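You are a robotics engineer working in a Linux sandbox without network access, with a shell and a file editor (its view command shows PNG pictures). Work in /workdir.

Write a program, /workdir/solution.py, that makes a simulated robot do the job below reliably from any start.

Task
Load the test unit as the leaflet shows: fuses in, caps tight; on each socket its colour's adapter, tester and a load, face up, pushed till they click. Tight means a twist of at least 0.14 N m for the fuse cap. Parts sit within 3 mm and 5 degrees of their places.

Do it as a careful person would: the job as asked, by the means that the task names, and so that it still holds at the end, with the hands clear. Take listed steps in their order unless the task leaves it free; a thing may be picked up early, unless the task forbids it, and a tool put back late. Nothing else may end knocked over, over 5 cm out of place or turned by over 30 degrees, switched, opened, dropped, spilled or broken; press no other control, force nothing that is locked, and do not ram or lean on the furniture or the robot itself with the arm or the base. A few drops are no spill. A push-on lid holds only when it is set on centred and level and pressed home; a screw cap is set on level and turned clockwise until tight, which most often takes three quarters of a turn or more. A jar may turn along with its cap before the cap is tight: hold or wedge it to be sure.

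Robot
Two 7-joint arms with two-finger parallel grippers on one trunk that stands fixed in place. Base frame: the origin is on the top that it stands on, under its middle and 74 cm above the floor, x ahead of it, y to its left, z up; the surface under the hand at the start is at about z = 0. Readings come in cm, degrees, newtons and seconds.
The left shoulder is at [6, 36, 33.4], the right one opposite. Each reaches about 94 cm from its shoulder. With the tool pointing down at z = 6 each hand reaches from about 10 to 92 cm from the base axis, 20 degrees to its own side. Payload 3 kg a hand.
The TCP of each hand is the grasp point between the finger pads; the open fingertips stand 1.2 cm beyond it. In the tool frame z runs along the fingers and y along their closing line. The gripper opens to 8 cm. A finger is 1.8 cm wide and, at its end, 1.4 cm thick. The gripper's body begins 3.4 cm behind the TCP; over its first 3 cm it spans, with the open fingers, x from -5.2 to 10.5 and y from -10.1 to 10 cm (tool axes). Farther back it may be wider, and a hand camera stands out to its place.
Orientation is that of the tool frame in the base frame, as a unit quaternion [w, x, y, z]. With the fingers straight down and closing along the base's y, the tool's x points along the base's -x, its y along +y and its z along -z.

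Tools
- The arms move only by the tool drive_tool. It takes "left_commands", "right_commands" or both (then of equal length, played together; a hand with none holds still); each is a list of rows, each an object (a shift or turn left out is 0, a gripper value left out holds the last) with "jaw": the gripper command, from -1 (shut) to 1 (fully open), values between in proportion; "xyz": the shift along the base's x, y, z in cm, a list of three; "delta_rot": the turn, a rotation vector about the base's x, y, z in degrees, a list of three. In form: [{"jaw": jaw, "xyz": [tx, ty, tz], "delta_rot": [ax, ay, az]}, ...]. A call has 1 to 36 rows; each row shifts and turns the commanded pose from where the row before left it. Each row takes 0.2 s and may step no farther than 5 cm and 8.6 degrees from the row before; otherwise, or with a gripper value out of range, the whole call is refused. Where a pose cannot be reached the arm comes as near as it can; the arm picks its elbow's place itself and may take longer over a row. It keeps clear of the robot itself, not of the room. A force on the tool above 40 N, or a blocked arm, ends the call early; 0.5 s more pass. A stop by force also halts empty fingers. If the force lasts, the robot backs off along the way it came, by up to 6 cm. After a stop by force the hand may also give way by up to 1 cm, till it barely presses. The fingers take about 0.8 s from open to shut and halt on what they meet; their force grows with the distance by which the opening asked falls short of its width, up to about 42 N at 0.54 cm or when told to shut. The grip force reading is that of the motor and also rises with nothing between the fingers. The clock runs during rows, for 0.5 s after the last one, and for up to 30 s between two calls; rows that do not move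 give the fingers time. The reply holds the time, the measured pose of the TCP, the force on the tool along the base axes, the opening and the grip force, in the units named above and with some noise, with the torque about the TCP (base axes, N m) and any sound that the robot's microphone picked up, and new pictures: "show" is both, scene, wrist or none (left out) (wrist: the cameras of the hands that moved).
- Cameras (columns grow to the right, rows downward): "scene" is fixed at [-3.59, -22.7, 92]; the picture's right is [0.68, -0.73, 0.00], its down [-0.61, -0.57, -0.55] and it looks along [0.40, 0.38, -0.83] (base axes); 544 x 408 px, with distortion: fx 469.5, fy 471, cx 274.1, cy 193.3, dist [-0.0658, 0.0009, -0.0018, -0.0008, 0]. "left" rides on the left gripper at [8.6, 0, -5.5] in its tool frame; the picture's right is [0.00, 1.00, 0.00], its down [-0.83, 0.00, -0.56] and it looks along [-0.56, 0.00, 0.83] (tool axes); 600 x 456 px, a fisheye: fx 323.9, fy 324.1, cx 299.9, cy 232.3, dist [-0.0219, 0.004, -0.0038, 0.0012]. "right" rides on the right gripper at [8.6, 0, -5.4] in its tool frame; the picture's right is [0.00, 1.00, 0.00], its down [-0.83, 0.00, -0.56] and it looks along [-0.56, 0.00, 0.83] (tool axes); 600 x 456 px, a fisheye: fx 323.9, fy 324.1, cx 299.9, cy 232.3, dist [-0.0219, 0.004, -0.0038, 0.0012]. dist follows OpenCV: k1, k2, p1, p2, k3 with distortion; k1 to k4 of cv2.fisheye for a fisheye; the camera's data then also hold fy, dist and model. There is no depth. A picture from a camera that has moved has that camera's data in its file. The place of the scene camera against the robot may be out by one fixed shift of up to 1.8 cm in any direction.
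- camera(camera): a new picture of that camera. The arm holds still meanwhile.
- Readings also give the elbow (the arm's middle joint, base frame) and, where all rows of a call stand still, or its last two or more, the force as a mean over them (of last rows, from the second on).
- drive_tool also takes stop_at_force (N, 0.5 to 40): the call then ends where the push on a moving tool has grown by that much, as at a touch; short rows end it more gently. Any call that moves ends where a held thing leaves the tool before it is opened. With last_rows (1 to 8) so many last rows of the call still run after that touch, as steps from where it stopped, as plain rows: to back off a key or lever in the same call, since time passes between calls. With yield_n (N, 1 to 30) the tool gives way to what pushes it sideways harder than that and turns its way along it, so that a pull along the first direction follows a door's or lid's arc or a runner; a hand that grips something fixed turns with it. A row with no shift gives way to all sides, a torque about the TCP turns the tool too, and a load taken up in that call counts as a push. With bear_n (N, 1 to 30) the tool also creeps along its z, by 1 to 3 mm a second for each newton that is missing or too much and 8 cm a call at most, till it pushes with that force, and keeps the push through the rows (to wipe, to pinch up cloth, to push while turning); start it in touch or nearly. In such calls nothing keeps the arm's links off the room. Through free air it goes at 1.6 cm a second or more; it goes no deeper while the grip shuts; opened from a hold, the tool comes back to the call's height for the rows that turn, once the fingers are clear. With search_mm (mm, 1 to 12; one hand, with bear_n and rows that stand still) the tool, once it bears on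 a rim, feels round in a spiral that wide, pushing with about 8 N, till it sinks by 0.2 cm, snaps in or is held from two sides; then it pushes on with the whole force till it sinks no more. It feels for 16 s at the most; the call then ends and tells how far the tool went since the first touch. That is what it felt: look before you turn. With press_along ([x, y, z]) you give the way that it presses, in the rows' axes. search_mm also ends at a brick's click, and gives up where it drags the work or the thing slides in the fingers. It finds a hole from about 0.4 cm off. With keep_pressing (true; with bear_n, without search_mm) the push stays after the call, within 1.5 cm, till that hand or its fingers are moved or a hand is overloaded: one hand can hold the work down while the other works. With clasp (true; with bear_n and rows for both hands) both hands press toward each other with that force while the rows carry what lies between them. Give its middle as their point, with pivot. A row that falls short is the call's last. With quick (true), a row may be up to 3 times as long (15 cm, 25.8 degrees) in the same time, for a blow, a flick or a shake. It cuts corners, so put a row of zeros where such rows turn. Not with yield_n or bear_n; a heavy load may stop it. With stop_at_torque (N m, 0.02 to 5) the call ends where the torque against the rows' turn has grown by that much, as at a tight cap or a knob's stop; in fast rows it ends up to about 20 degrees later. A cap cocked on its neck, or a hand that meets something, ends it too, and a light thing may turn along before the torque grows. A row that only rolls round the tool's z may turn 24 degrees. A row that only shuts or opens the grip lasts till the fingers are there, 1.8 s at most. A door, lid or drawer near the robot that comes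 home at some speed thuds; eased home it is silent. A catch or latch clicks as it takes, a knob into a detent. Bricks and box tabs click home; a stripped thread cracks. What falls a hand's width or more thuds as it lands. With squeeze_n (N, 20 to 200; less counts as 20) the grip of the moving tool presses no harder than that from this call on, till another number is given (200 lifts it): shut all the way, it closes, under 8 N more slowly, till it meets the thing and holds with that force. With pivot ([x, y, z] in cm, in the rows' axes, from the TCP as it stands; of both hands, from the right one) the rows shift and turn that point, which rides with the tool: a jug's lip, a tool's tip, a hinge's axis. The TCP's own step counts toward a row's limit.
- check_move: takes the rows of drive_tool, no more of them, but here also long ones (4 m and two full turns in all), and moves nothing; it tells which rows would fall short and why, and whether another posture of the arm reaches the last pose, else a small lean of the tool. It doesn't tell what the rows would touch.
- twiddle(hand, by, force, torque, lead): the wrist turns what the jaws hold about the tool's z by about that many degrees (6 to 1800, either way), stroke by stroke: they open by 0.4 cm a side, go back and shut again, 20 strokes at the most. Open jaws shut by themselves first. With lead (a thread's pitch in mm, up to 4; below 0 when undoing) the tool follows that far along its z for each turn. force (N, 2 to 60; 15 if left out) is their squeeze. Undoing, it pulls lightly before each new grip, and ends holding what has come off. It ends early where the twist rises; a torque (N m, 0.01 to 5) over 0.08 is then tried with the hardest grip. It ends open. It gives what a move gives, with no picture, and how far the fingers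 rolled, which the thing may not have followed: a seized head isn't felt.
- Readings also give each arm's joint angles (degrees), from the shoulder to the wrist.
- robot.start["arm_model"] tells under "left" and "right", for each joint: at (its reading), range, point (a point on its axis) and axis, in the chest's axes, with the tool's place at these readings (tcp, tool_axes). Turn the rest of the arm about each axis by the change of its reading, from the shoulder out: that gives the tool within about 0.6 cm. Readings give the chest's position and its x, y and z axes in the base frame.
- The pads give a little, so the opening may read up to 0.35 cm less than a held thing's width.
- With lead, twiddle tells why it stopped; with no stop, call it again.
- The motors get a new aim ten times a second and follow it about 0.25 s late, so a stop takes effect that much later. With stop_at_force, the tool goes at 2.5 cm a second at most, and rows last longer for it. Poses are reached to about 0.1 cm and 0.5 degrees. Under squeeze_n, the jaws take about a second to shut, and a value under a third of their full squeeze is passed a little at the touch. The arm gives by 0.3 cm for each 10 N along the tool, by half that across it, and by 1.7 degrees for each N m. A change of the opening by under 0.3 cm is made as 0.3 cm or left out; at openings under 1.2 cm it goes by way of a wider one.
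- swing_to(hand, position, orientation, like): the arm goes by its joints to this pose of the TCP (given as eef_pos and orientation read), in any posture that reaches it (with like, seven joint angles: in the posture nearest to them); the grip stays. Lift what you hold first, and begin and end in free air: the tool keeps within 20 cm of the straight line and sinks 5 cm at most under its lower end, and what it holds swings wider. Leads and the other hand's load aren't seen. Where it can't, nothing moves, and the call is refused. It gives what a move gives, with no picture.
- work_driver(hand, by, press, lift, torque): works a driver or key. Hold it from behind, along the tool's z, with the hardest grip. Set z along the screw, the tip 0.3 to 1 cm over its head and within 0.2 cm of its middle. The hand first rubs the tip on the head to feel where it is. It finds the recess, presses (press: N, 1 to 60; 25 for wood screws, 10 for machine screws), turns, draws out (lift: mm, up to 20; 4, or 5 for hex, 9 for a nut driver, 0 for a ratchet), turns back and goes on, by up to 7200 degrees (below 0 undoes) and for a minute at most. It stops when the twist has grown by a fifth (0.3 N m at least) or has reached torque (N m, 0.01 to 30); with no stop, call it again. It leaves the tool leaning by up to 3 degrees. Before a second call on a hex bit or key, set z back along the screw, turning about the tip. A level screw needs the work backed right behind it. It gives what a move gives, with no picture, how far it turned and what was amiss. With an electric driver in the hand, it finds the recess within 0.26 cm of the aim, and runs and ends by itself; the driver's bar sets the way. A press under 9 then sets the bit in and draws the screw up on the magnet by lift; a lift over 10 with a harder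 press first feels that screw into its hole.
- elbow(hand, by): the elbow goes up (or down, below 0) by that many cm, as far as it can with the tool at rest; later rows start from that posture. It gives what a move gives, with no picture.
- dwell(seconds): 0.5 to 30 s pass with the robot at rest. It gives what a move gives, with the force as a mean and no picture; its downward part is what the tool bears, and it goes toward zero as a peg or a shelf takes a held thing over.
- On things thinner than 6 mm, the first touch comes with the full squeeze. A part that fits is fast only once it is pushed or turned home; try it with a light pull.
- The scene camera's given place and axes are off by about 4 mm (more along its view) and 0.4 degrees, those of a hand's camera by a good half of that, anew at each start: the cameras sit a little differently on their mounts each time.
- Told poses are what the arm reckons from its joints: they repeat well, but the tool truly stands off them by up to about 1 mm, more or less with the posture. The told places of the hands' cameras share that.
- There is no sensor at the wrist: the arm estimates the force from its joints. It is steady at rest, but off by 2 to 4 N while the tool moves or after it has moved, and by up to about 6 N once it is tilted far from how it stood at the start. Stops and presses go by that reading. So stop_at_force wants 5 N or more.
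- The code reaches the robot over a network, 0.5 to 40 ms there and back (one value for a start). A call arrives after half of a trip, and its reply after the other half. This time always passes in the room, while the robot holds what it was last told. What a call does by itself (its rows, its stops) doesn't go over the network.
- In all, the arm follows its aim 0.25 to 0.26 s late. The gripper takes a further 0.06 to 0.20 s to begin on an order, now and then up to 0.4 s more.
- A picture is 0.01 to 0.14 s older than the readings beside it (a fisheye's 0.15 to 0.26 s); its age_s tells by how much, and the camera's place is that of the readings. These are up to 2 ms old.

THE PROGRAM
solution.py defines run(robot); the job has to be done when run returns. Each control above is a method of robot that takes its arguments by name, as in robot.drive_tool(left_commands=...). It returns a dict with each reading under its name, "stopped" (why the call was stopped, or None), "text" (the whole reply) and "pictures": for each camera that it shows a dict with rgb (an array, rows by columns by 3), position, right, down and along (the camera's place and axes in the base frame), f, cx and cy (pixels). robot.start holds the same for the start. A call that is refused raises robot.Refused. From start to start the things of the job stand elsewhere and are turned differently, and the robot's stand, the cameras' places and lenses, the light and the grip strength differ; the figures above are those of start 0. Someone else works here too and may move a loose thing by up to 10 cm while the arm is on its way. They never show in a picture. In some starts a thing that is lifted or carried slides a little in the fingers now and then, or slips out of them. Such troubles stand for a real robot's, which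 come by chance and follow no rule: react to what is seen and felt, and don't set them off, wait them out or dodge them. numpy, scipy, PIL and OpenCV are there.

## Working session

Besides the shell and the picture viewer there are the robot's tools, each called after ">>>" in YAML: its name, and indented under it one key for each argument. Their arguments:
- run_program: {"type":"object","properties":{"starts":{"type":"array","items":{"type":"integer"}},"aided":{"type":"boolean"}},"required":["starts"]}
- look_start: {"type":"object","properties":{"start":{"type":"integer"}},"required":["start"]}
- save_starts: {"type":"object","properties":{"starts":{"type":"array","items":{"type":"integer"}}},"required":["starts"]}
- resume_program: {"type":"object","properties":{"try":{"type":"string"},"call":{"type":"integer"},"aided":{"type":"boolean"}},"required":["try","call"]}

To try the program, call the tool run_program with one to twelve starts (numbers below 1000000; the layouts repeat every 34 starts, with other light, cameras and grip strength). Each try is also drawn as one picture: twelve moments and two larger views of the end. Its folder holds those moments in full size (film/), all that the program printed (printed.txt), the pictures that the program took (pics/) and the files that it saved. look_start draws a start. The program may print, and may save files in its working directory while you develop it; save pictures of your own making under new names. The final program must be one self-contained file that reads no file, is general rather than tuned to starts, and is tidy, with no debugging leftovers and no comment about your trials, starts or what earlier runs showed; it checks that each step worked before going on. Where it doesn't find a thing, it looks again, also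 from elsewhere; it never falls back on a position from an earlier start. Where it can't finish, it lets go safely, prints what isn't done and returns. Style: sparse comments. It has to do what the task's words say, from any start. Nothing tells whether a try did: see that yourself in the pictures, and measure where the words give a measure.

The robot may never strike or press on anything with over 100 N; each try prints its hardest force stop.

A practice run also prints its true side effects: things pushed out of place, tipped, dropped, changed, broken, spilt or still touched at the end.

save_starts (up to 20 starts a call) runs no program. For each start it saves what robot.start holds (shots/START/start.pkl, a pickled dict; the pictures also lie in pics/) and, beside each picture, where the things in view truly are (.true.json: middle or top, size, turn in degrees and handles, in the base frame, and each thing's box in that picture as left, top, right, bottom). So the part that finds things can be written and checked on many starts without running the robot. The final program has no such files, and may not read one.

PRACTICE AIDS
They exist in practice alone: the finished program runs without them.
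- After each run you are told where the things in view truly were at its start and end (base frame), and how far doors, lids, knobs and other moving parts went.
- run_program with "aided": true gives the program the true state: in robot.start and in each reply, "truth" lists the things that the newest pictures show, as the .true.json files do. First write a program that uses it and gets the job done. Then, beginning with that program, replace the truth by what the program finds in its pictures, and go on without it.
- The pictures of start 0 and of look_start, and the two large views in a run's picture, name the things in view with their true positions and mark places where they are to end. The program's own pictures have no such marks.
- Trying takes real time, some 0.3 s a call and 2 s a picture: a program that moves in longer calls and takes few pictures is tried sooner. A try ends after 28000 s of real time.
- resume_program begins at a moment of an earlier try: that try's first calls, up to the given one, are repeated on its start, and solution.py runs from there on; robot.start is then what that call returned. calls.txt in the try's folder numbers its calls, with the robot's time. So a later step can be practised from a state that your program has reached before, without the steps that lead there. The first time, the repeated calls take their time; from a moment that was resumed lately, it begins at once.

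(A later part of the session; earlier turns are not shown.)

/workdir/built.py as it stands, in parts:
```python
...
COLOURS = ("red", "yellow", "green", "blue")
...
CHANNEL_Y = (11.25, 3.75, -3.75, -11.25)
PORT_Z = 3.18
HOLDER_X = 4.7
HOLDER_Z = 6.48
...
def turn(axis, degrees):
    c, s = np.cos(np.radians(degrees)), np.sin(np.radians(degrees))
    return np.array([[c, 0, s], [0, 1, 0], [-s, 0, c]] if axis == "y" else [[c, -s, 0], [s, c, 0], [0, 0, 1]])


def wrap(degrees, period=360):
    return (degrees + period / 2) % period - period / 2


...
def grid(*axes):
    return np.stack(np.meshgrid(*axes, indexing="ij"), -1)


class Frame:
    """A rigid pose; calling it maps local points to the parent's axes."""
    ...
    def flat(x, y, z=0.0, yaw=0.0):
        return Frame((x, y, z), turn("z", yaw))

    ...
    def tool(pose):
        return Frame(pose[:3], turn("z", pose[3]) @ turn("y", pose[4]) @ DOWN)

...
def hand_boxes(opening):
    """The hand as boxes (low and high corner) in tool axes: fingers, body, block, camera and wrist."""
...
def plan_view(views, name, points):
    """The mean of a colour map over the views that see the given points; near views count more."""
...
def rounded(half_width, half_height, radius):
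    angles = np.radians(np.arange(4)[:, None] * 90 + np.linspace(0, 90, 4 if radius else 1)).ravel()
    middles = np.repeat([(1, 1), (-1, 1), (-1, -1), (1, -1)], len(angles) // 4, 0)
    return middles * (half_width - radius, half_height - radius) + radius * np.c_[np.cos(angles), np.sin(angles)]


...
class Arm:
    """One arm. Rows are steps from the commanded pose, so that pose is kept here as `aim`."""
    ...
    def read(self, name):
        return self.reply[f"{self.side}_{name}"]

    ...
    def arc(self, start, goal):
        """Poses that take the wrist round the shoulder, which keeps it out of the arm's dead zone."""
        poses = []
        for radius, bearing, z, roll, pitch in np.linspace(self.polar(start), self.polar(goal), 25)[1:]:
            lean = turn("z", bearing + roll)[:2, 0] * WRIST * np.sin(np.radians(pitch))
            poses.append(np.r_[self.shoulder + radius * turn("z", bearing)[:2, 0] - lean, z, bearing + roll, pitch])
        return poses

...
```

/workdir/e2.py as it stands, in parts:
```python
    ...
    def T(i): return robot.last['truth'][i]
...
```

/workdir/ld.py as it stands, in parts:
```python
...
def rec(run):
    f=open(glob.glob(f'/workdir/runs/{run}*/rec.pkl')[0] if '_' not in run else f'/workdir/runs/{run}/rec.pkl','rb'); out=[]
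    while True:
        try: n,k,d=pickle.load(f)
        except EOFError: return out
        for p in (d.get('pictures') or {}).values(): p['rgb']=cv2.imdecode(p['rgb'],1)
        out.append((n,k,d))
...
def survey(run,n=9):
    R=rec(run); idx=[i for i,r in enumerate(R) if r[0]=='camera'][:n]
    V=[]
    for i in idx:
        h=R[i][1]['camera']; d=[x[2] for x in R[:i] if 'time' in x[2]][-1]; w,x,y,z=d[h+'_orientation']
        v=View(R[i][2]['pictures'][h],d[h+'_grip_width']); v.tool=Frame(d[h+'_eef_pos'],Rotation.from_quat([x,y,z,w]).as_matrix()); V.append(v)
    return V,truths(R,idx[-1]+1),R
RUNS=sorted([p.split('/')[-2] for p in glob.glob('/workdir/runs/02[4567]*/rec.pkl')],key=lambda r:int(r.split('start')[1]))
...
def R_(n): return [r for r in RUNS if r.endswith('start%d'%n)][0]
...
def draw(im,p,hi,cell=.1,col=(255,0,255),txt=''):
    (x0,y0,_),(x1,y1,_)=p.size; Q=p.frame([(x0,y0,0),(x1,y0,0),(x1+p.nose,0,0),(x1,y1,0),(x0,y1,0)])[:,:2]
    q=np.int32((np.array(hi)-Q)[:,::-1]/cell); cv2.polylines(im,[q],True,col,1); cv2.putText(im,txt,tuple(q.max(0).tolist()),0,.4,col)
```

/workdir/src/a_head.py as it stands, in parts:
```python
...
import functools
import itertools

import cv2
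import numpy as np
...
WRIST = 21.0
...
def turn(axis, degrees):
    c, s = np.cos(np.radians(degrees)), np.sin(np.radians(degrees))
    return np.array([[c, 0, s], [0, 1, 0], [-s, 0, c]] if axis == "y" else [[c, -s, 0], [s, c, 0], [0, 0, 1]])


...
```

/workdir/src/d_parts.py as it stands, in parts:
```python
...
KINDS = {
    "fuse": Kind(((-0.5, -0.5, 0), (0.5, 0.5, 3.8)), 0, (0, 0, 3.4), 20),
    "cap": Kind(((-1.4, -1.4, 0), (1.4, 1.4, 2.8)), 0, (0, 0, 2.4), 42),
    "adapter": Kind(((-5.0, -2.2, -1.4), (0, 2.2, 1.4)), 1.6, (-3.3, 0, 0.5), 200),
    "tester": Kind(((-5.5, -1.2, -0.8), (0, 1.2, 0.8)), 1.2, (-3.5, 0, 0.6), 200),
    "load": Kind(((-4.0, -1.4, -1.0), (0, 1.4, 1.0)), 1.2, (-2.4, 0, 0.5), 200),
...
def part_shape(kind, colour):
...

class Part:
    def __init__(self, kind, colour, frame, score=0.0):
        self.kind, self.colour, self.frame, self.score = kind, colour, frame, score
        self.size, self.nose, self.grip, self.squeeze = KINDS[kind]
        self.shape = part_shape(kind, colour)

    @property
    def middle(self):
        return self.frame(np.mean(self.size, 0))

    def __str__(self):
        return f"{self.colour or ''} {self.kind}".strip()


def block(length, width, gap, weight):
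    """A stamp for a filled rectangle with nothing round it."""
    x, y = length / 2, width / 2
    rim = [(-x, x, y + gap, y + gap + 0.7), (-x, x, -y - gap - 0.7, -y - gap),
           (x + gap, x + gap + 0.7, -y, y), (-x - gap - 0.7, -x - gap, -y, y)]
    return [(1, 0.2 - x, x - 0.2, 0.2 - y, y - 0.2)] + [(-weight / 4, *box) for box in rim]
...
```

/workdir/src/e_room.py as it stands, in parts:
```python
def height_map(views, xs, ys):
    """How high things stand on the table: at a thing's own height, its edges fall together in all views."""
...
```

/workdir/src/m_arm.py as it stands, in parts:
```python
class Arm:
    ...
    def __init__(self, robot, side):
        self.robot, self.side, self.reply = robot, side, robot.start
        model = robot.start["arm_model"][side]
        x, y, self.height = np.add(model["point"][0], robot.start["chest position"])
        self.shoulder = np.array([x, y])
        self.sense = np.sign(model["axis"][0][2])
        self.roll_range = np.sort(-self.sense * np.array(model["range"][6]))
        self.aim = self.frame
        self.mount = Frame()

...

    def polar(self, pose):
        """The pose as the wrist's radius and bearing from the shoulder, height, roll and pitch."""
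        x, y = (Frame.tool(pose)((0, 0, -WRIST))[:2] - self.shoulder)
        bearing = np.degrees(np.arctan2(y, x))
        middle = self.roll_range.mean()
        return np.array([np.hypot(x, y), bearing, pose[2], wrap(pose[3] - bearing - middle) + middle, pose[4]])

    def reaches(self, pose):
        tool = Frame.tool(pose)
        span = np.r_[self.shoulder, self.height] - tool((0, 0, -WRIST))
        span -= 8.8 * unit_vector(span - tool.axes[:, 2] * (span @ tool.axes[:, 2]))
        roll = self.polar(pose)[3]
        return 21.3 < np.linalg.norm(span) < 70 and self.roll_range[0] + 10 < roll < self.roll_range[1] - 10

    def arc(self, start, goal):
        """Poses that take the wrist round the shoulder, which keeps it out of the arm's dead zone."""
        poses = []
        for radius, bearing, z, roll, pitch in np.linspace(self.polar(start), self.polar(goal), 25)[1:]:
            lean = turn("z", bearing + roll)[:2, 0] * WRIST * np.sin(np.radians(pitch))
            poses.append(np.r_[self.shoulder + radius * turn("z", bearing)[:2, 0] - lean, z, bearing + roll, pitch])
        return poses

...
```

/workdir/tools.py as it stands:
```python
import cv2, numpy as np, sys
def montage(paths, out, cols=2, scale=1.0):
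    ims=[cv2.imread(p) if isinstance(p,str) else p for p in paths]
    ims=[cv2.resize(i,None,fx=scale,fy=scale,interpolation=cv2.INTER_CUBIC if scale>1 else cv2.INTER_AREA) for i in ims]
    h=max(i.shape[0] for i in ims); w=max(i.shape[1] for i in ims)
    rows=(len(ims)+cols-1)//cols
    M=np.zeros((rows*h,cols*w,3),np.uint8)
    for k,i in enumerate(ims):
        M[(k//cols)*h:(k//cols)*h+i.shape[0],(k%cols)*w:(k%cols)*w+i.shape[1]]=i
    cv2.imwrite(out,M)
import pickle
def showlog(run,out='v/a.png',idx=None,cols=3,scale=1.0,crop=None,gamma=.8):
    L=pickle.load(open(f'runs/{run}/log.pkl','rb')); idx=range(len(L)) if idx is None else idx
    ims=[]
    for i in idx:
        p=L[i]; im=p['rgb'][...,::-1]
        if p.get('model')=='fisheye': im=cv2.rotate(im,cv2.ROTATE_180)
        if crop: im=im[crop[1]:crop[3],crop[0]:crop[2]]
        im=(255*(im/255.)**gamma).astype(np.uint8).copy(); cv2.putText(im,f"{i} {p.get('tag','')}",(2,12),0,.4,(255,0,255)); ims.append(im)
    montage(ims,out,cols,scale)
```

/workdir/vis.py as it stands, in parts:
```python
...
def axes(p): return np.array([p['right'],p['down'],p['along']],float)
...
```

View /workdir/v/a.png

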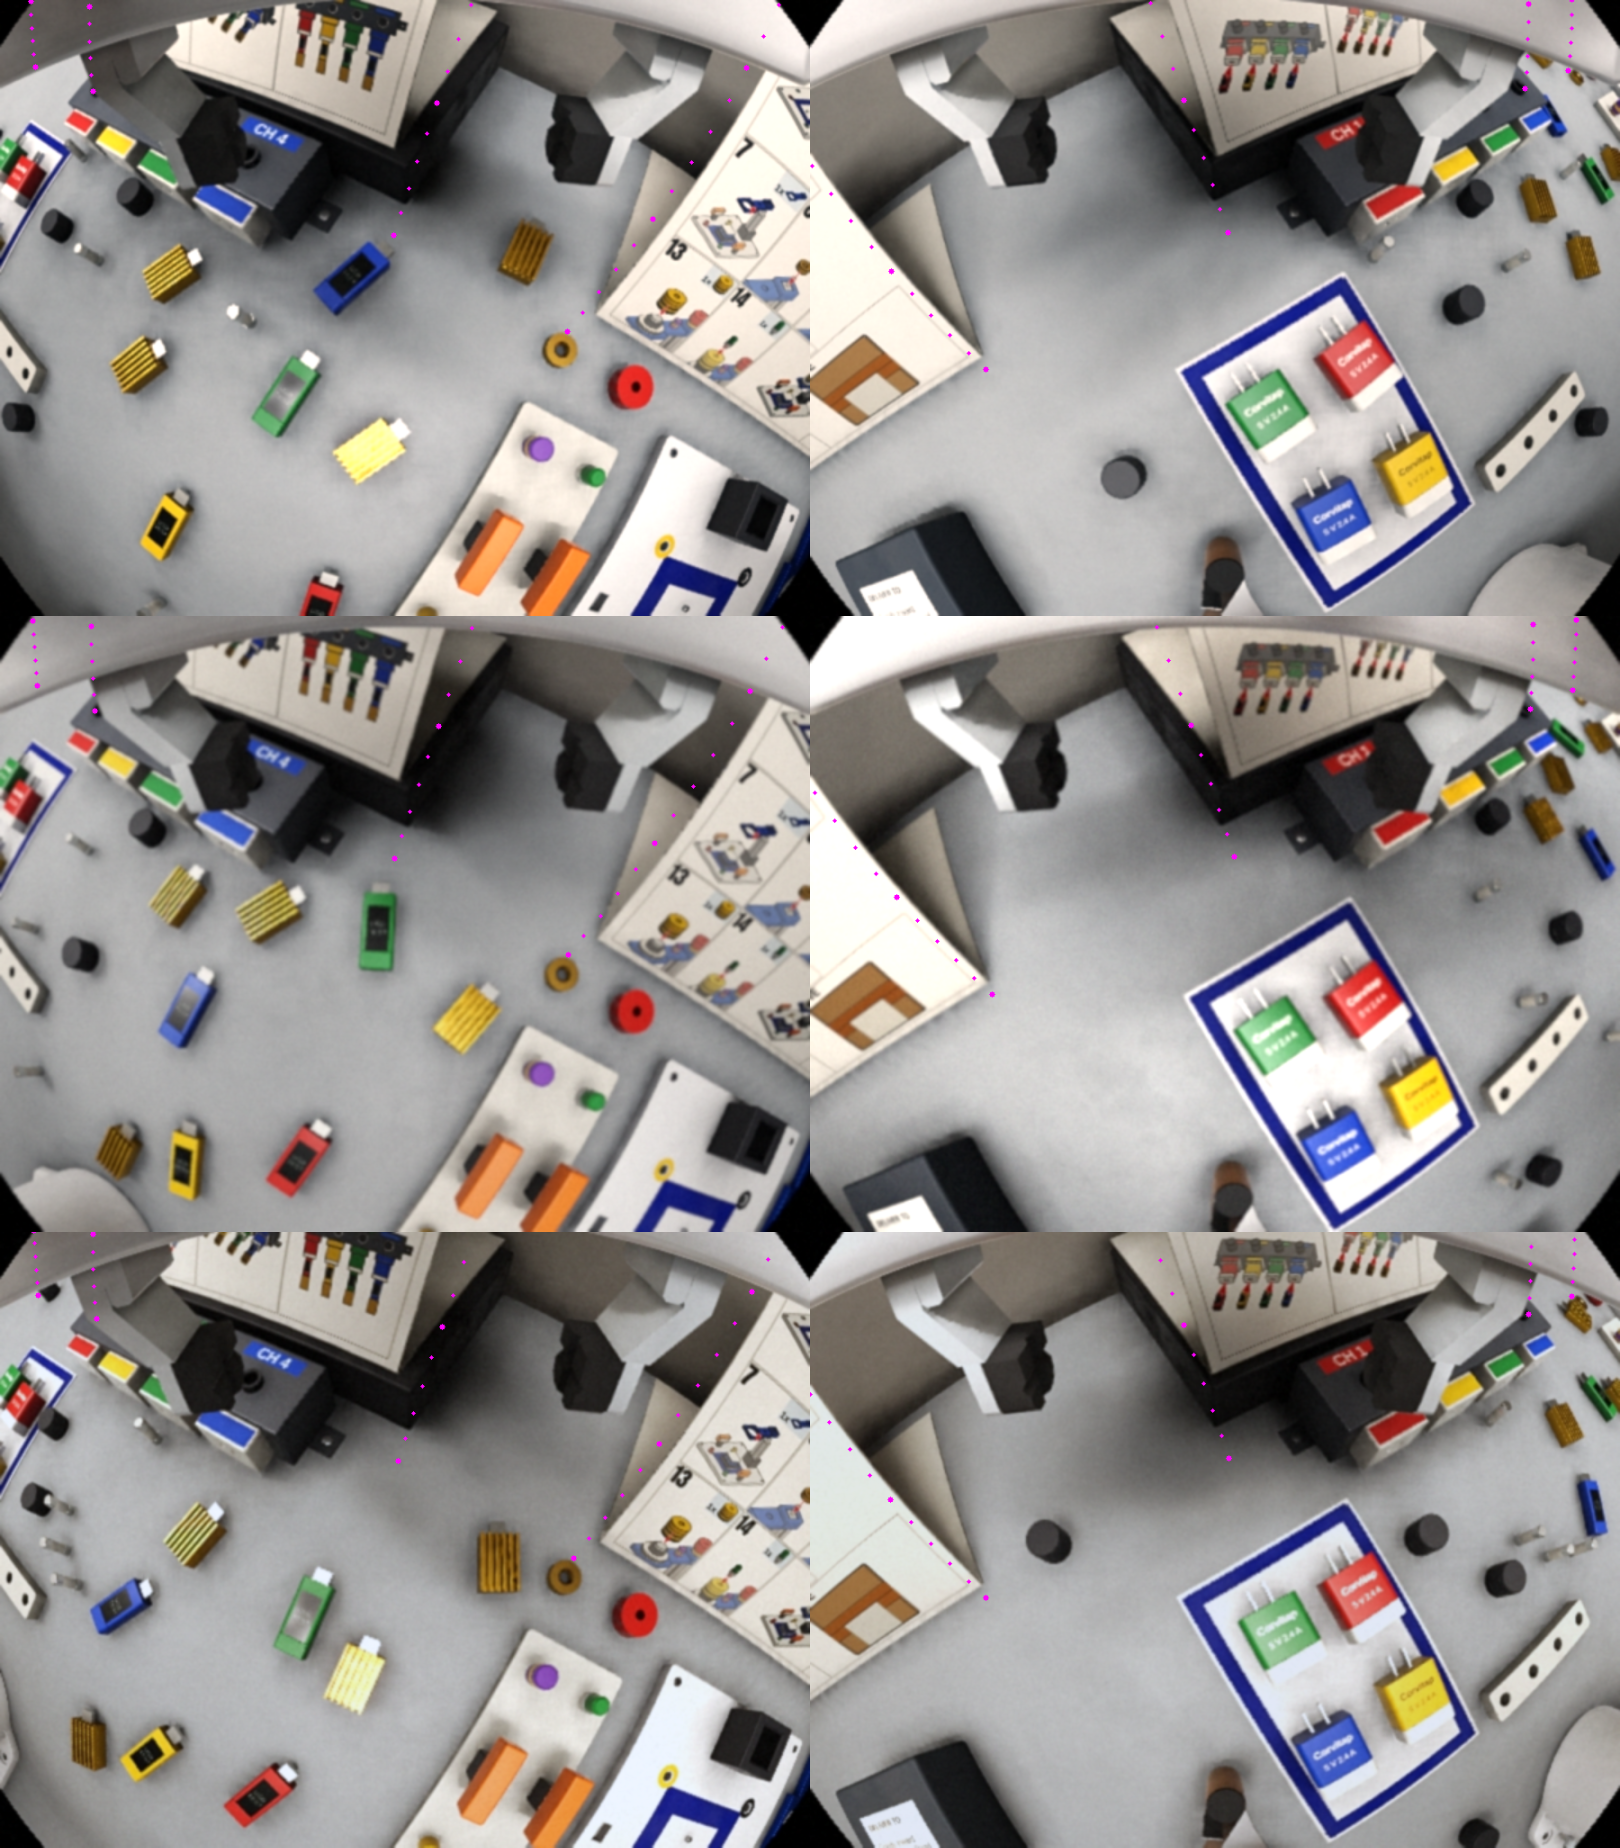

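```bash
cd /workdir; python3 - <<'E'
s=open('/workdir/src/d_parts.py').read()
s=s.replace('''    def __str__(self):''','''    @property
    def points(self):
        """Points on its surface, in its own axes."""
        return skin(self.size[0], np.add(self.size[1], (self.nose, 0, 0)), 0.8)

    def distance(self, points):
        if not self.nose:
            return box_distance(points, self.frame, *self.size, self.size[1][0])
        half = self.size[1][1] / 2
        return np.minimum(box_distance(points, self.frame, *self.size),
                          box_distance(points, self.frame, (0, -half, -0.3), (self.nose, half, 0.3)))

    def __str__(self):''')
s=s.replace('''class Part:''','''def skin(low, high, spacing):
    points = grid(*[np.linspace(a, b, int((b - a) / spacing) + 2) for a, b in zip(low, high)]).reshape(-1, 3)
    return points[((points == low) | (points == high)).any(1)]


def box_distance(points, frame, low, high, radius=0.0):
    """The signed distance to a box whose upright edges are rounded."""
    x, y, z = (abs(frame.local(points) - np.add(low, high) / 2) - np.subtract(high, low) / 2 + (radius, radius, 0)).T
    side = np.hypot(x.clip(0), y.clip(0)) + np.maximum(x, y).clip(None, 0) - radius
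    return np.hypot(side.clip(0), z.clip(0)) + np.maximum(side, z).clip(None, 0)


class Part:''')
open('/workdir/src/d_parts.py','w').write(s)
E
cat >> src/e_room.py <<'E'


@functools.cache
def hand_points(opening):
    finger = skin((-0.9, 0, -3.4), (0.9, 1.4, 1.2), 0.4)
    finger[:, 1] += opening / 2 + 0.58 * (-0.6 - finger[:, 2]).clip(0)
    rest = [skin(low, high, 0.8 if high[2] > -5 else 1.7) for low, high in hand_boxes(opening)[4:]]
    return np.vstack([finger, finger * (1, -1, 1), *rest])


def risk(gaps):
    gaps = np.maximum(gaps, -0.4)
    return np.sum(12 * np.exp(-gaps / 0.12) + 2 * np.exp(-gaps / 0.5) + 0.3 * np.exp(-gaps / 2))


class Room:
    """What the hand has to keep clear of: the unit, the leaflet stands, the robot, the parts and the clutter."""
    CELL = 0.35

    def __init__(self, unit, arms):
        self.unit, self.loose, self.fitted, self.field = unit, [], {}, None
        self.low, self.high = unit.origin[:2] + (-42, -54), unit.origin[:2] + (24, 54)
        slope = unit @ Frame((6.5, 0, 0), turn("y", 31))
        self.boxes = [(unit, (0, -13.95, 0), (2, 13.95, 5.35)), (unit, (2, -15.5, 0), (8.4, 15.5, 5.85)),
                      (unit, (3.7, -12.3, 0), (5.7, 12.3, HOLDER_Z)), (unit, (9, -22.3, 0), (30, 22.3, 5.8)),
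                      (slope, (0, -22.3, 6.5), (30, 22.3, 37)), (slope, (0, -90, 1), (30, -38.3, 37)),
                      (slope, (0, 43.5, 0), (30, 90, 37)),
                      (Frame(), (-6.5, -6.5, 0), (6.5, 6.5, 4), 6.5), (Frame(), (-4, -4, 0), (4, 4, 90), 4)]
        self.boxes += [(Frame.flat(*arm.shoulder), (-7.3, -7.3, 0), (7.3, 7.3, 40), 7.3) for arm in arms]

    @property
    def parts(self):
        return self.loose + list(self.fitted.values())

    def map_clutter(self, views):
        """Maps what stands on the table besides the known things, and where the table is bare."""
        xs, ys = (np.arange(a, b, self.CELL) for a, b in zip(self.low, self.high))
        table = grid(xs, ys, [0])[:, :, 0]
        height, bare = height_map(views, xs, ys), plan_view(views, "bare", table) > 0.6
        known = np.min([box_distance((table + (0, 0, 2)).reshape(-1, 3), *box) for box in self.boxes]
                       + [part.distance((table + (0, 0, part.middle[2])).reshape(-1, 3)) for part in self.parts], 0)
        known = known.reshape(bare.shape) < 1.2
        self.bare = ndimage.distance_transform_edt(ndimage.binary_closing(bare | known, iterations=2)) * self.CELL
        height[bare | known | (height < 1) | ((height > 8) & ndimage.binary_dilation(bare, iterations=3))] = 0
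        height = ndimage.rank_filter(height, -5, 3)
        free = np.arange(0, 20, 2 * self.CELL) + self.CELL > height[..., None]
        self.field = np.float32(ndimage.distance_transform_edt(free, np.array([1, 1, 2]) * self.CELL))

    def cells(self, points):
        return ((points - (*self.low, 0)) / (1, 1, 2) / self.CELL).T

    def distances(self, points, parts):
        """The distance of each point to each obstacle."""
        found = [box_distance(points, *box) for box in self.boxes] + [part.distance(points) for part in parts]
        if self.field is not None:
            found.append(ndimage.map_coordinates(self.field, self.cells(points), order=1, cval=20) - 0.3)
        return np.array(found)

    def gaps(self, points, parts):
        low = points[points[:, 2] < 12]
        parts = [part for part in parts if (abs(low - part.middle)[:, :2].max(1) < 8).any()]
        return self.distances(points, parts).min(1)


E
cat > src/n_plan.py <<'E'
# hold: the tool's pose in the part's axes. direct: whether the part can be fitted when it is held so.
Grip = collections.namedtuple("Grip", "cost hold opening direct")
CARRY = 13.0
RELAY_COST = 5.0


def tool_at(frame, hold):
    return np.r_[frame(hold[:3]), frame.yaw + hold[3], hold[4]]


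def raised(pose, by):
    return pose + (0, 0, by, 0, 0)


def hover(pose):
    """The pose at carrying height from which the hand comes down; it leans back with the tool."""
    low = raised(pose, LOOK_HEIGHT)
    axis = Frame.tool(pose).axes[:, 2]
    return low + np.r_[axis * max(0, CARRY - low[2]) / axis[2], 0, 0]


def descent(pose):
    return [hover(pose), raised(pose, LOOK_HEIGHT), pose]


@functools.cache
def grip_options(kind):
    """The ways to take a part that stands on the table, simplest first."""
    (low, high), nose, (x, _, z), _ = KINDS[kind]
    if nose:
        turns, shifts = [(0, 0), (-20, 1.5), (20, 1.5), (180, 0.5)], (0, -0.8, 0.7, 1.4)
        fingers = [(0.7, 0), (0.35, 0), (0.5, 0.35), (0.5, -0.35), (0.15, 0)]
    else:
        turns, shifts = [(yaw, abs(yaw) / 300) for yaw in range(-180, 180, 15)], (0,)
        fingers = [(0.8, 0), (0.4, 0)]
    options = []
    for (yaw, cost), pitch, shift, lift, (gap, side) in itertools.product(
            turns, (0, 10, 20, 25, 35, 45, 55, -15), shifts, (0, 0.5, 1.1), fingers):
        across = 1.5 * abs(np.sin(np.radians(yaw))) + abs(np.cos(np.radians(yaw))) * high[1] if nose else high[1]
        opening = round(2 * (across + gap), 1)
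        floor = 0.2 + low[2] - Frame.tool((0, 0, 0, 0, pitch))(hand_points(opening))[:, 2].min()
        hold = np.array([x + shift, side, max(z + lift, floor), yaw, pitch], float)
        if hold[2] < high[2] + 0.65:
            options.append(Grip(cost + abs(pitch) / 40 + 0.7 * abs(shift) + 1.5 * lift + abs(side), hold, opening, True))
    return sorted(options, key=lambda grip: grip.cost)


class Planner:
    """Chooses grips, places to put things down and ways for one arm."""

    def __init__(self, arm, room):
        self.arm, self.room, self.avoid = arm, room, []

    def reaches(self, pose):
        return all(self.arm.reaches(one) for one in descent(pose) + [raised(hover(pose), 7)])

    def home(self, kind, channel):
        """The frame of a part that is fitted; a cap's before it is screwed down."""
        x, z = {"fuse": (HOLDER_X, 4.2), "cap": (HOLDER_X, 6.3), "adapter": (0, PORT_Z), "tester": (-5.0, PORT_Z),
                "load": (-10.55, PORT_Z)}[kind]
        return self.room.unit @ Frame((x, CHANNEL_Y[channel], z))

    def fits(self, part, grip, home):
        """Whether the part can be brought home in this grip."""
        x, _, z, yaw, pitch = grip.hold
        if abs(pitch) > 35 or z > part.grip[2] + 0.55 or (part.nose and abs(yaw) > 90):
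            return False
        pose, back = (tool_at(home @ Frame((-by, 0, 0)), (x, 0, z, 0, pitch)) for by in (0, part.nose + 0.7))
        if not all(self.arm.reaches(one) for one in (pose, back, raised(back, 9))):
            return False
        points = Frame.tool(pose)(hand_points(grip.opening))
        others = [other for other in self.room.fitted.values() if part.nose or other.kind == "cap"]
        return self.room.gaps(points[points[:, 2] > pose[2] + 0.5], others).min() > 0.45

    def grip(self, part, home, limit=np.inf):
        """The cheapest grip, or None. It costs more if the part has to be put down and taken anew."""
        best, fits = None, {}
        for grip in grip_options(part.kind):
            if grip.cost >= limit:
                break
            pose, key = tool_at(part.frame, grip.hold), (*grip.hold[::2], abs(grip.hold[3]) > 90)
            if not self.reaches(pose):
                continue
            if key not in fits:
                fits[key] = home is None or self.fits(part, grip, home)
            cost = grip.cost + RELAY_COST * (not fits[key])
            cost += sum(8 for bad in self.avoid if (abs(wrap(pose - bad)) < (0.5, 0.5, 0.3, 12, 7)).all())
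            if cost < limit:
                cost += self.risk(pose, grip.opening, self.room.parts, limit - cost)
            if cost < limit:
                best, limit = grip._replace(cost=cost, direct=fits[key]), cost
        return best

    def risk(self, pose, opening, parts, limit=np.inf):
        points = hand_points(opening)
        cost = risk(self.room.gaps(Frame.tool(pose)(points), parts))
        if cost < limit:
            cost += risk(self.room.gaps(Frame.tool(hover(pose))(points), []))
        return cost

    def blockers(self, part, home):
        """The loose parts that would be in the way, or shut in, once this one is fitted."""
        if not part.nose:
            return []
        half = part.size[1][1] + 3.2
        lane = home(grid(np.linspace(part.size[0][0] - 4, 0, 12), np.linspace(-half, half, 12), [1 - PORT_Z]))
        return [other for other in self.room.loose
                if other is not part and other.distance(lane.reshape(-1, 3)).min() < 0]

    def spot(self, part, hold, opening, home):
        """A bare place to put the held part, from where it can be taken well; with no home, one off the lanes."""
        room = self.room
        local = grid(np.arange(-34, 6, 1.5), np.arange(-34, 35, 1.5), [1.2]).reshape(-1, 3)
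        places = room.unit(local)
        space = room.distances(places, room.parts).min(0) - (2 if part.nose else 0)
        space = np.minimum(space, 2 * ndimage.map_coordinates(room.bare, room.cells(places)[:2], order=1) - 3)
        costs = 12 * np.exp(-space / 2.5) + np.linalg.norm(local[:, :2] - (-12, 0), axis=1) / 30
        costs += 0.1 * (30 - np.linalg.norm(places[:, :2] - self.arm.shoulder, axis=1)).clip(0)
        in_lanes = (local[:, 0] > -22.5) & (abs(local[:, 1]) < 19.5)
        allowed = (space > 2) & ~(in_lanes & (home is None))
        best, limit = None, np.inf
        for index in sorted(np.flatnonzero(allowed), key=lambda index: costs[index])[:60]:
            for yaw in (0, -30, 30, -60, 60, -90, 90):
                frame = Frame.flat(*places[index, :2], -part.size[0][2], room.unit.yaw + yaw)
                frame = frame @ Frame((-np.mean(part.size, 0)[0], 0, 0))
                pose, cost = tool_at(frame, hold), costs[index] + abs(yaw) / 60
                if cost < limit and self.reaches(pose):
                    cost += self.risk(pose, opening, room.parts)
                    again = self.grip(Part(part.kind, part.colour, frame), home, min(limit - cost, 12))
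                    if again:
                        best, limit = frame, cost + again.cost - 0.5
        return best

    def route(self, goal, points):
        """The lowest way to a pose over the table on which these points of the hand keep clear."""
        ways = []
        for height in (CARRY, 20, 28, 37):
            ends = [raised(pose, max(0, height - pose[2])) for pose in (self.arm.pose, goal)]
            way = [ends[0], *self.arm.arc(*ends)]
            gaps = [self.room.gaps(Frame.tool(pose)(points), []).min() for pose in way[::2]]
            ways.append((min(gaps), way + [goal]))
            if min(gaps) > min(2.0, gaps[0] - 0.2, gaps[-1] - 0.2):
                return way + [goal]
        return max(ways, key=lambda way: way[0])[1]


E
sed -i 's/^CARRY = 13.0/CARRY = 13.0\nLOOK_HEIGHT = 3.6/' src/n_plan.py
cat > t15.py <<'E'
from ld import *
import os
class Rb: pass
def setup(r):
    R=rec(r); rb=Rb(); rb.start=R[0][2]
    AP,u,m=pickle.load(open('det/%s.pkl'%r,'rb'))
    arms=sorted((Arm(rb,s) for s in('left','right')),key=lambda a:np.linalg.norm(a.shoulder-u.origin[:2]))
    room=Room(u,arms); room.loose=[Part(*a) for a in AP]
    for p in room.loose: p.frame=Frame.flat(*p.frame.origin[:2],(.2 if p.kind=='adapter' else 0)-p.size[0][2],p.frame.yaw if p.nose else u.yaw)
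    f='det/%s.map.pkl'%r
    if os.path.exists(f): room.field,room.bare=pickle.load(open(f,'rb')); room.field=np.float32(room.field)
    else:
        V,_,_=survey(r)
        for v in V: v.camera=v.told@m
        room.map_clutter(V); pickle.dump((np.float16(room.field),room.bare),open(f,'wb'))
    return arms[0],room
def desc(pl,p,g):
    gp=pl.room.gaps(Frame.tool(tool_at(p.frame,g.hold))(hand_points(g.opening)),[q for q in pl.room.parts if q is not p])
    return '%s(%.0f,%.0f) c%.1f gap%.2f#%d %s o%.1f'%(p.kind[0],*pl.room.unit.local(p.middle)[:2],g.cost,gp.min(),gp.argmin() if gp.argmin()<len(gp)-1 else -1,(g.hold-np.r_[p.grip,0,0]).round(1).tolist(),g.opening)
def move(pl,p,g,home,out):
    room=pl.room; room.loose.remove(p); hold=g.hold.copy(); hold[1]=0; hold[3]=180*(abs(hold[3])>90 and p.nose>0)
    f=pl.spot(p,hold,round(2*p.size[1][1]+1,1),home)
    if f is None: out.append('NOSPOT'); return False
    p.frame=f; room.loose.append(p); out.append('->(%.0f,%.0f)%+.0f'%(*room.unit.local(p.middle)[:2],f.yaw)); return True
if __name__=='__main__':
  for r in [R_(int(a)) for a in sys.argv[1:]] or RUNS:
    arm,room=setup(r); pl=Planner(arm,room); out=[]; t0=time.time()
    for kind in KINDS:
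        todo=[0,1,2,3]
        while todo:
            best=None; lim=np.inf
            for c in (todo if KINDS[kind].nose else todo[:1]):
                home=pl.home(kind,c)
                for p in room.loose:
                    if p.kind==kind and p.colour in(None,COLOURS[c]):
                        b=pl.blockers(p,home); g=pl.grip(p,home,lim-3*len(b))
                        if g: best=(c,p,home,b); lim=g.cost+3*len(b)-.5
            if not best: out.append('NOGRIP '+kind); break
            c,p,home,b=best; todo.remove(c)
            for q in b:
                g=pl.grip(q,None); out.append('park '+desc(pl,q,g)); move(pl,q,g,None,out)
            for k in range(3):
                g=pl.grip(p,home)
                if g.cost>5 or not g.direct: out.append(('' if g.direct else 'relay ')+desc(pl,p,g))
                if g.direct: room.loose.remove(p); break
                if not move(pl,p,g,home,out): break
            p.frame=home if kind!='cap' else home@Frame((0,0,-.5)); room.fitted[kind,c]=p
    print(r[9:],'%.0fs'%(time.time()-t0),' | '.join(out),flush=True)
E
python3 t15.py 0 1 2
```

```text
0 128s relay c(-27,1) c6.7 gap1.66#-1 [0.0, 0.0, 0.0, 0.0, 35.0] o4.4 | ->(-10,4)+0 | park l(-6,-8) c2.1 gap0.88#0 [0.0, 0.0, 0.1, 0.0, -15.0] o4.2 | ->(5,34)+0 | relay a(-17,20) c9.7 gap0.47#11 [0.0, 0.0, 0.5, 0.0, 25.0] o5.1 | ->(-12,4)+0 | relay a(-17,27) c10.1 gap1.04#-1 [0.7, 0.0, 0.0, -20.0, 45.0] o6.6 | ->(-25,-9)+0 | park l(-14,-10) c1.0 gap2.59#15 [0.0, 0.0, 0.0, 0.0, 0.0] o4.2 | ->(-24,-15)+0 | t(2,-22) c11.8 gap0.19#17 [-0.8, 0.0, 0.5, 20.0, -15.0] o4.7 | relay l(10,-32) c9.1 gap0.94#5 [-0.8, 0.0, 0.2, 180.0, 35.0] o4.2 | ->(-19,-24)+30
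1 130s park l(-7,-11) c1.6 gap1.39#0 [0.0, 0.0, 0.1, 0.0, -15.0] o4.2 | ->(-34,-34)-0 | relay a(-18,21) c10.6 gap0.45#11 [0.0, 0.0, 1.1, 0.0, 25.0] o5.1 | ->(-11,4)-0 | relay a(-17,27) c8.7 gap0.65#-1 [0.0, 0.0, 1.1, 0.0, 20.0] o5.8 | ->(-13,-2)-0 | relay l(7,-25) c108.9 gap-0.17#-1 [-0.8, 0.4, 1.1, 20.0, 0.0] o4.7 | ->(-26,-12)+30
2 144s park t(-12,-14) c1.4 gap1.88#14 [0.0, 0.0, 0.1, 0.0, 10.0] o3.8 | ->(3,34)-0 | relay l(-12,-33) c12.1 gap0.18#-1 [-0.8, 0.0, 0.0, -20.0, 0.0] o5.1 | ->(-10,-25)+60 | relay l(3,-21) c11.9 gap0.89#16 [-0.8, 0.0, 1.1, 20.0, -15.0] o5.1 | ->(-8,-25)+60
```

```bash
cd /workdir; python3 - <<'E'
s=open('/workdir/src/e_room.py').read()
s=s[:s.index('class Room:')]+'''class Room:
    """What the hand has to keep clear of: the parts, and a distance field of all that stays where it is."""
    CELL = np.array([0.35, 0.35, 0.7])

    def __init__(self, unit, arms):
        self.unit, self.loose, self.fitted = unit, [], {}
        self.low = unit.origin + (-48, -54, 0)
        self.xs, self.ys, self.zs = map(np.arange, self.low, unit.origin + (26, 54, 37), self.CELL)
        self.table = grid(self.xs, self.ys, [0]).reshape(-1, 3)
        slope = unit @ Frame((6.5, 0, 0), turn("y", 31))
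        boxes = [(unit, (0, -13.95, 0), (2, 13.95, 5.35)), (unit, (2, -15.5, 0), (8.4, 15.5, 5.85)),  # the unit
                 (unit, (9, -22.3, 0), (30, 22.3, 5.8)), (slope, (0, -22.3, 6.5), (30, 22.3, 37)),  # its leaflet
                 (slope, (0, -90, 1), (30, -38.3, 37)), (slope, (0, 43.5, 0), (30, 90, 37)),  # the stands beside it
                 (Frame(), (-6.5, -6.5, 0), (6.5, 6.5, 4), 6.5), (Frame(), (-4, -4, 0), (4, 4, 90), 4)]  # the post
        boxes += [(Frame.flat(*arm.shoulder), (-7.3, -7.3, 0), (7.3, 7.3, 40), 7.3) for arm in arms]
        self.fixed = np.array([np.float32(np.min([box_distance(self.table + (0, 0, z), *box) for box in boxes], 0))
                               for z in self.zs]).T.reshape(len(self.xs), len(self.ys), -1)
        self.field, self.bare = self.fixed.copy(), None

    @property
    def parts(self):
        return self.loose + list(self.fitted.values())

    def map_clutter(self, views):
        """Maps what stands on the table besides the known things, and how far the table is bare."""
        height = height_map(views, self.xs, self.ys)
        bare = plan_view(views, "bare", self.table.reshape(*height.shape, 3)) > 0.6
        known = self.fixed[:, :, 3] < 2.5
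        for part in self.parts:
            known |= part.distance(self.table + (0, 0, part.middle[2])).reshape(bare.shape) < 1.2
        self.bare = ndimage.distance_transform_edt(ndimage.binary_closing(bare | known, iterations=2), self.CELL[0])
        height[bare | known | (height < 1) | ((height > 8) & ndimage.binary_dilation(bare, iterations=3))] = 0
        height = ndimage.rank_filter(height, -5, 3)
        self.field[:] = self.fixed
        for top in np.unique(height)[1:]:
            beside = ndimage.distance_transform_edt(height < top, self.CELL[0]) - 0.3
            for level, z in enumerate(self.zs):
                distance = np.hypot(beside.clip(0), z - top) if z > top else beside
                self.field[:, :, level] = np.minimum(self.field[:, :, level], distance)

    def cells(self, points):
        return ((points - self.low) / self.CELL).T

    def clearance(self, points):
        return ndimage.map_coordinates(self.field, self.cells(points), order=1, mode="nearest")

    def gaps(self, points, parts):
        """The least distance of the points to the things that stay, and to each part that is near."""
        gaps, points = [self.clearance(points).min()], points[points[:, 2] < 11]
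        for part in parts if len(points) else ():
            near = abs(points - part.middle).max(1) < 6
            if near.any():
                gaps.append(part.distance(points[near]).min())
        return np.array(gaps)


'''
open('/workdir/src/e_room.py','w').write(s)
s=open('/workdir/src/n_plan.py').read()
a=s.index('    def grip(self'); b=s.index('    def blockers')
s=s[:a]+'''    def grip(self, part, home, limit=np.inf):
        """The cheapest grip, or None. It costs more if the part has to be put down and taken anew."""
        best, fits, reached = None, {}, {}
        near = [other for other in self.room.parts if np.linalg.norm(other.middle - part.middle) < 18]
        for grip in grip_options(part.kind):
            if grip.cost >= limit:
                break
            pose, (x, _, z, yaw, pitch) = tool_at(part.frame, grip.hold), grip.hold
            if (x, yaw, pitch) not in reached:
                reached[x, yaw, pitch] = self.reaches(pose)
            if not reached[x, yaw, pitch]:
                continue
            key = x, z, pitch, abs(yaw) > 90
            if key not in fits:
                fits[key] = home is None or self.fits(part, grip, home)
            cost = grip.cost + RELAY_COST * (not fits[key])
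            cost += sum(8 for bad in self.avoid if (abs(wrap(pose - bad)) < (0.5, 0.5, 0.3, 12, 7)).all())
            if cost < limit:
                cost += self.risk(pose, grip.opening, near)
            if cost < limit:
                best, limit = grip._replace(cost=cost, direct=fits[key]), cost
        return best

    def risk(self, pose, opening, parts):
        points = hand_points(opening)
        gaps = self.room.gaps(Frame.tool(pose)(points), parts)
        if pose[4]:
            gaps[0] = min(gaps[0], self.room.clearance(Frame.tool(hover(pose))(points[::3])).min())
        return risk(gaps)

'''+s[b:]
a=s.index('    def spot(self'); b=s.index('    def route')
s=s[:a]+'''    def spot(self, part, hold, opening, home):
        """A bare place to put the held part, from where it can be taken well; with no home, one off the lanes."""
        room = self.room
        local = grid(np.arange(-32, 3, 1.5), np.arange(-33, 34, 1.5), [1.2]).reshape(-1, 3)
        places = room.unit(local)
        space = np.min([room.clearance(places)] + [other.distance(places) for other in room.parts], 0)
        space = np.minimum(space, 2 * ndimage.map_coordinates(room.bare, room.cells(places)[:2], order=1) - 2)
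        costs = 25 * np.exp(-space / 2.5) + np.linalg.norm(local[:, :2] - (-12, 0), axis=1) / 15
        costs += 0.2 * (32 - np.linalg.norm(places[:, :2] - self.arm.shoulder, axis=1)).clip(0)
        in_lanes = (local[:, 0] > -22.5) & (abs(local[:, 1]) < 19.5)
        allowed = (space > (4 if part.nose else 2.5)) & ~(in_lanes & (home is None))
        best, limit = None, 25
        for rank, index in enumerate(sorted(np.flatnonzero(allowed), key=lambda index: costs[index])):
            if rank > 10 and limit < costs[index] + 5 + rank / 20:
                break
            for yaw in (0, -30, 30, -60, 60, -90, 90):
                frame = Frame.flat(*places[index, :2], -part.size[0][2], room.unit.yaw + yaw)
                frame = frame @ Frame((-np.mean(part.size, 0)[0], 0, 0))
                pose, cost = tool_at(frame, hold), costs[index] + abs(yaw) / 30
                if cost + 1 < limit and self.reaches(pose):
                    cost += self.risk(pose, opening, room.parts)
                    again = self.grip(Part(part.kind, part.colour, frame), home, min(limit - cost, RELAY_COST))
                    if again:
                        best, limit = frame, cost + again.cost
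        return best

'''+s[b:]
s=s.replace("gaps = [self.room.gaps(Frame.tool(pose)(points), []).min() for pose in way[::2]]","gaps = [self.room.clearance(Frame.tool(pose)(points)).min() for pose in way]")
open('/workdir/src/n_plan.py','w').write(s)
s=open('/workdir/t15.py').read()
s=s.replace("gp.argmin() if gp.argmin()<len(gp)-1 else -1","gp.argmin()")
open('/workdir/t15.py','w').write(s)
E
rm det/*.map.pkl; python3 -m cProfile -s tottime t15.py 0 1 2 | head -30 | cut -c1-900
```

```text
0 34s relay c(-27,1) c6.8 gap1.40#0 [0.0, 0.0, 0.0, 0.0, 35.0] o4.4 | ->(-11,2)+0 | park l(-6,-8) c1.9 gap0.90#0 [0.0, 0.0, 0.1, 0.0, -15.0] o4.2 | ->(-23,-11)+30 | relay a(-17,20) c9.7 gap0.47#1 [0.0, 0.0, 0.5, 0.0, 25.0] o5.1 | ->(-13,-0)+0 | relay a(-17,27) c10.1 gap0.94#0 [0.7, 0.0, 0.0, -20.0, 45.0] o6.6 | ->(-32,-27)+30 | park l(-14,-10) c1.0 gap2.59#4 [0.0, 0.0, 0.0, 0.0, 0.0] o4.2 | ->(-23,-24)+0 | t(2,-22) c11.4 gap0.19#4 [-0.8, 0.0, 0.5, 20.0, -15.0] o4.7 | relay l(10,-32) c8.1 gap0.71#0 [0.0, 0.0, 0.2, 180.0, 45.0] o4.2 | ->(-25,-16)+60
1 38s park l(-7,-11) c1.5 gap1.40#0 [0.0, 0.0, 0.1, 0.0, -15.0] o4.2 | ->(-32,-29)+90 | relay a(-18,21) c10.6 gap0.45#1 [0.0, 0.0, 1.1, 0.0, 25.0] o5.1 | ->(-12,-1)-0 | relay a(-17,27) c9.9 gap0.43#0 [-0.8, 0.0, 1.1, 0.0, 20.0] o5.8 | ->(-12,-1)-0 | relay l(-10,-32) c8.6 gap0.64#0 [0.0, 0.0, 0.1, -20.0, -15.0] o5.1 | ->(-26,-15)-0 | relay l(7,-25) c14.4 gap0.15#0 [0.0, 0.0, 1.1, 20.0, 0.0] o5.1 | ->(-26,-14)-0
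2 158s relay f(-4,9) c6.9 gap0.87#2 [0.0, 0.0, 0.0, -30.0, 0.0] o2.6 | NOSPOT | park t(-12,-14) c1.3 gap1.88#2 [0.0, 0.0, 0.1, 0.0, 10.0] o3.8 | ->(-29,21)-0 | relay l(-12,-33) c9.9 gap0.33#0 [-0.8, 0.0, 0.0, -20.0, 0.0] o5.1 | ->(-8,-26)-0 | relay l(3,-21) c10.8 gap0.45#0 [-0.8, 0.0, 1.1, 0.0, -15.0] o4.2 | ->(-5,-25)+30
         113694348 function calls (113678140 primitive calls) in 260.810 seconds

   Ordered by: internal time

   ncalls  tottime  percall  cumtime  percall filename:lineno(function)
  2815184   26.410    0.000   26.410    0.000 {method 'reduce' of 'numpy.ufunc' objects}
  1991683   22.818    0.000   32.517    0.000 _index_tricks_impl.py:344(__getitem__)
   354017   19.265    0.000   31.054    0.000 built.py:419(box_distance)
   147591   18.102    0.000   18.102    0.000 {built-in method scipy.ndimage._nd_image.geometric_transform}
  3910197   16.999    0.000   23.441    0.000 built.py:32(turn)
 16115969   12.480    0.000   12.480    0.000 {built-in method numpy.array}
  2815175   11.949    0.000   13.245    0.000 built.py:67(__call__)
    92380   10.716    0.000   83.844    0.001 built.py:623(gaps)
  1953630    9.567    0.000   36.514    0.000 built.py:63(tool)
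   683796    7.508    0.000   73.920    0.000 built.py:673(reaches)
   683796    6.692    0.000   29.442    0.000 built.py:666(polar)
  2127185    5.918    0.000    5.918    0.000 _methods.py:98(_clip)
  1399465    5.691    0.000    9.794    0.000 _linalg.py:2623(norm)
   355424    5.213    0.000    5.278    0.000 built.py:76(local)
     1414    4.967    0.004  224.864    0.159 built.py:807(grip)
  1046776    4.393    0.000   11.258    0.000 _methods.py:117(_mean)
        3    4.098    1.366   19.951    6.650 built.py:600(map_clutter)
     1377    3.417    0.002    3.417    0.002 built.py:114(lens)
 16767716    3.351    0.000    3.351    0.000 {built-in method builtins.isinstance}
   147591    3.167    0.000    3.167    0.000 built.py:617(cells)
   430413    2.757    0.000   19.938    0.000 built.py:747(hover)
  1046776    2.672    0.000    3.053    0.000 _methods.py:75(_count_reduce_items)
```

```bash
cd /workdir; python3 - <<'E'
s=open('/workdir/src/a_head.py').read()
s=s.replace("import itertools\n","import itertools\nimport math\n")
s=s.replace("c, s = np.cos(np.radians(degrees)), np.sin(np.radians(degrees))","c, s = math.cos(math.radians(degrees)), math.sin(math.radians(degrees))")
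open('/workdir/src/a_head.py','w').write(s)
s=open('/workdir/src/m_arm.py').read()
a=s.index('    def polar('); b=s.index('    def arc(')
s=s[:a]+'''    def polar(self, pose):
        """The pose as the wrist's radius and bearing from the shoulder, height, roll and pitch."""
        x, y, z, yaw, pitch = pose
        lean = WRIST * math.sin(math.radians(pitch))
        x += lean * math.cos(math.radians(yaw)) - self.shoulder[0]
        y += lean * math.sin(math.radians(yaw)) - self.shoulder[1]
        bearing = math.degrees(math.atan2(y, x))
        return math.hypot(x, y), bearing, z, wrap(yaw - bearing - self.mid_roll) + self.mid_roll, pitch

    def reaches(self, pose):
        """A quick estimate from how far the forearm's end is from the shoulder."""
        radius, _, z, roll, pitch = self.polar(pose)
        up, out = math.cos(math.radians(pitch)), math.sin(math.radians(pitch)) * math.cos(math.radians(roll))
        rise = z + WRIST * up - self.height
        along = radius * out + rise * up
        span = math.hypot(along, math.sqrt(max(0, radius ** 2 + rise ** 2 - along ** 2)) - 8.8)
        return 21.3 < span < 70 and abs(roll - self.mid_roll) < self.half_roll - 10

'''+s[b:]
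s=s.replace('''        self.sense = np.sign(model["axis"][0][2])
        self.roll_range = np.sort(-self.sense * np.array(model["range"][6]))
''','''        low, high = model["range"][6]
        self.mid_roll, self.half_roll = -np.sign(model["axis"][0][2]) * (low + high) / 2, (high - low) / 2
''')
open('/workdir/src/m_arm.py','w').write(s)
s=open('/workdir/src/d_parts.py').read()
s=s.replace("        self.shape = part_shape(kind, colour)\n","        self.shape, self.centre = part_shape(kind, colour), np.mean(self.size, 0)\n").replace("self.frame(np.mean(self.size, 0))","self.frame(self.centre)")
open('/workdir/src/d_parts.py','w').write(s)
s=open('/workdir/src/n_plan.py').read()
s=s.replace("Frame((-np.mean(part.size, 0)[0], 0, 0))","Frame((-part.centre[0], 0, 0))")
s=s.replace("costs = 25 * np.exp(-space / 2.5) + np.linalg.norm(local[:, :2] - (-12, 0), axis=1) / 15","costs = 20 * np.exp(-space / 2.5) + np.linalg.norm(local[:, :2] - (-12, 0), axis=1) / 8")
s=s.replace("if rank > 10 and limit < costs[index] + 5 + rank / 20:","if limit < costs[index] + 2 + rank / 4:")
open('/workdir/src/n_plan.py','w').write(s)
E
cat > t16.py <<'E'
from t15 import *
ims=[]
for n in map(int,sys.argv[1:]):
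    arm,room=setup(R_(n)); d=(room.field<0.05)&(room.fixed>.05); h=(d*room.zs).max(2); f=((room.fixed<0)*room.zs).max(2)
    im=cv2.applyColorMap(np.uint8(h*19),cv2.COLORMAP_TURBO)*(h>0)[...,None]; im[f>0]=120; im[(room.bare>0)&(f==0)&(h==0)]=50
    im=cv2.resize(np.uint8(im)[::-1,::-1],None,fx=1.5,fy=1.5,interpolation=0)
    for p in room.loose: draw(im,p,(room.xs[-1],room.ys[-1]),.35/1.5,(255,255,255))
    cv2.putText(im,str(n),(5,20),0,.7,(255,255,255)); ims.append(im)
montage(ims,'v/a.png',4)
E
(python3 t15.py $(seq 0 2 33) > v/p0.txt 2>&1 &  python3 t15.py $(seq 1 2 33) > v/p1.txt 2>&1; wait); cat v/p0.txt v/p1.txt | sort -n | sed 's/\.0,/,/g; s/\.0\]/]/g; s/, /,/g'; python3 t16.py $(seq 0 15)
```

```text
Still running in the background as job /tmp/bash_jobs.1000/09ceb74ae4ec (pid 5072).
```

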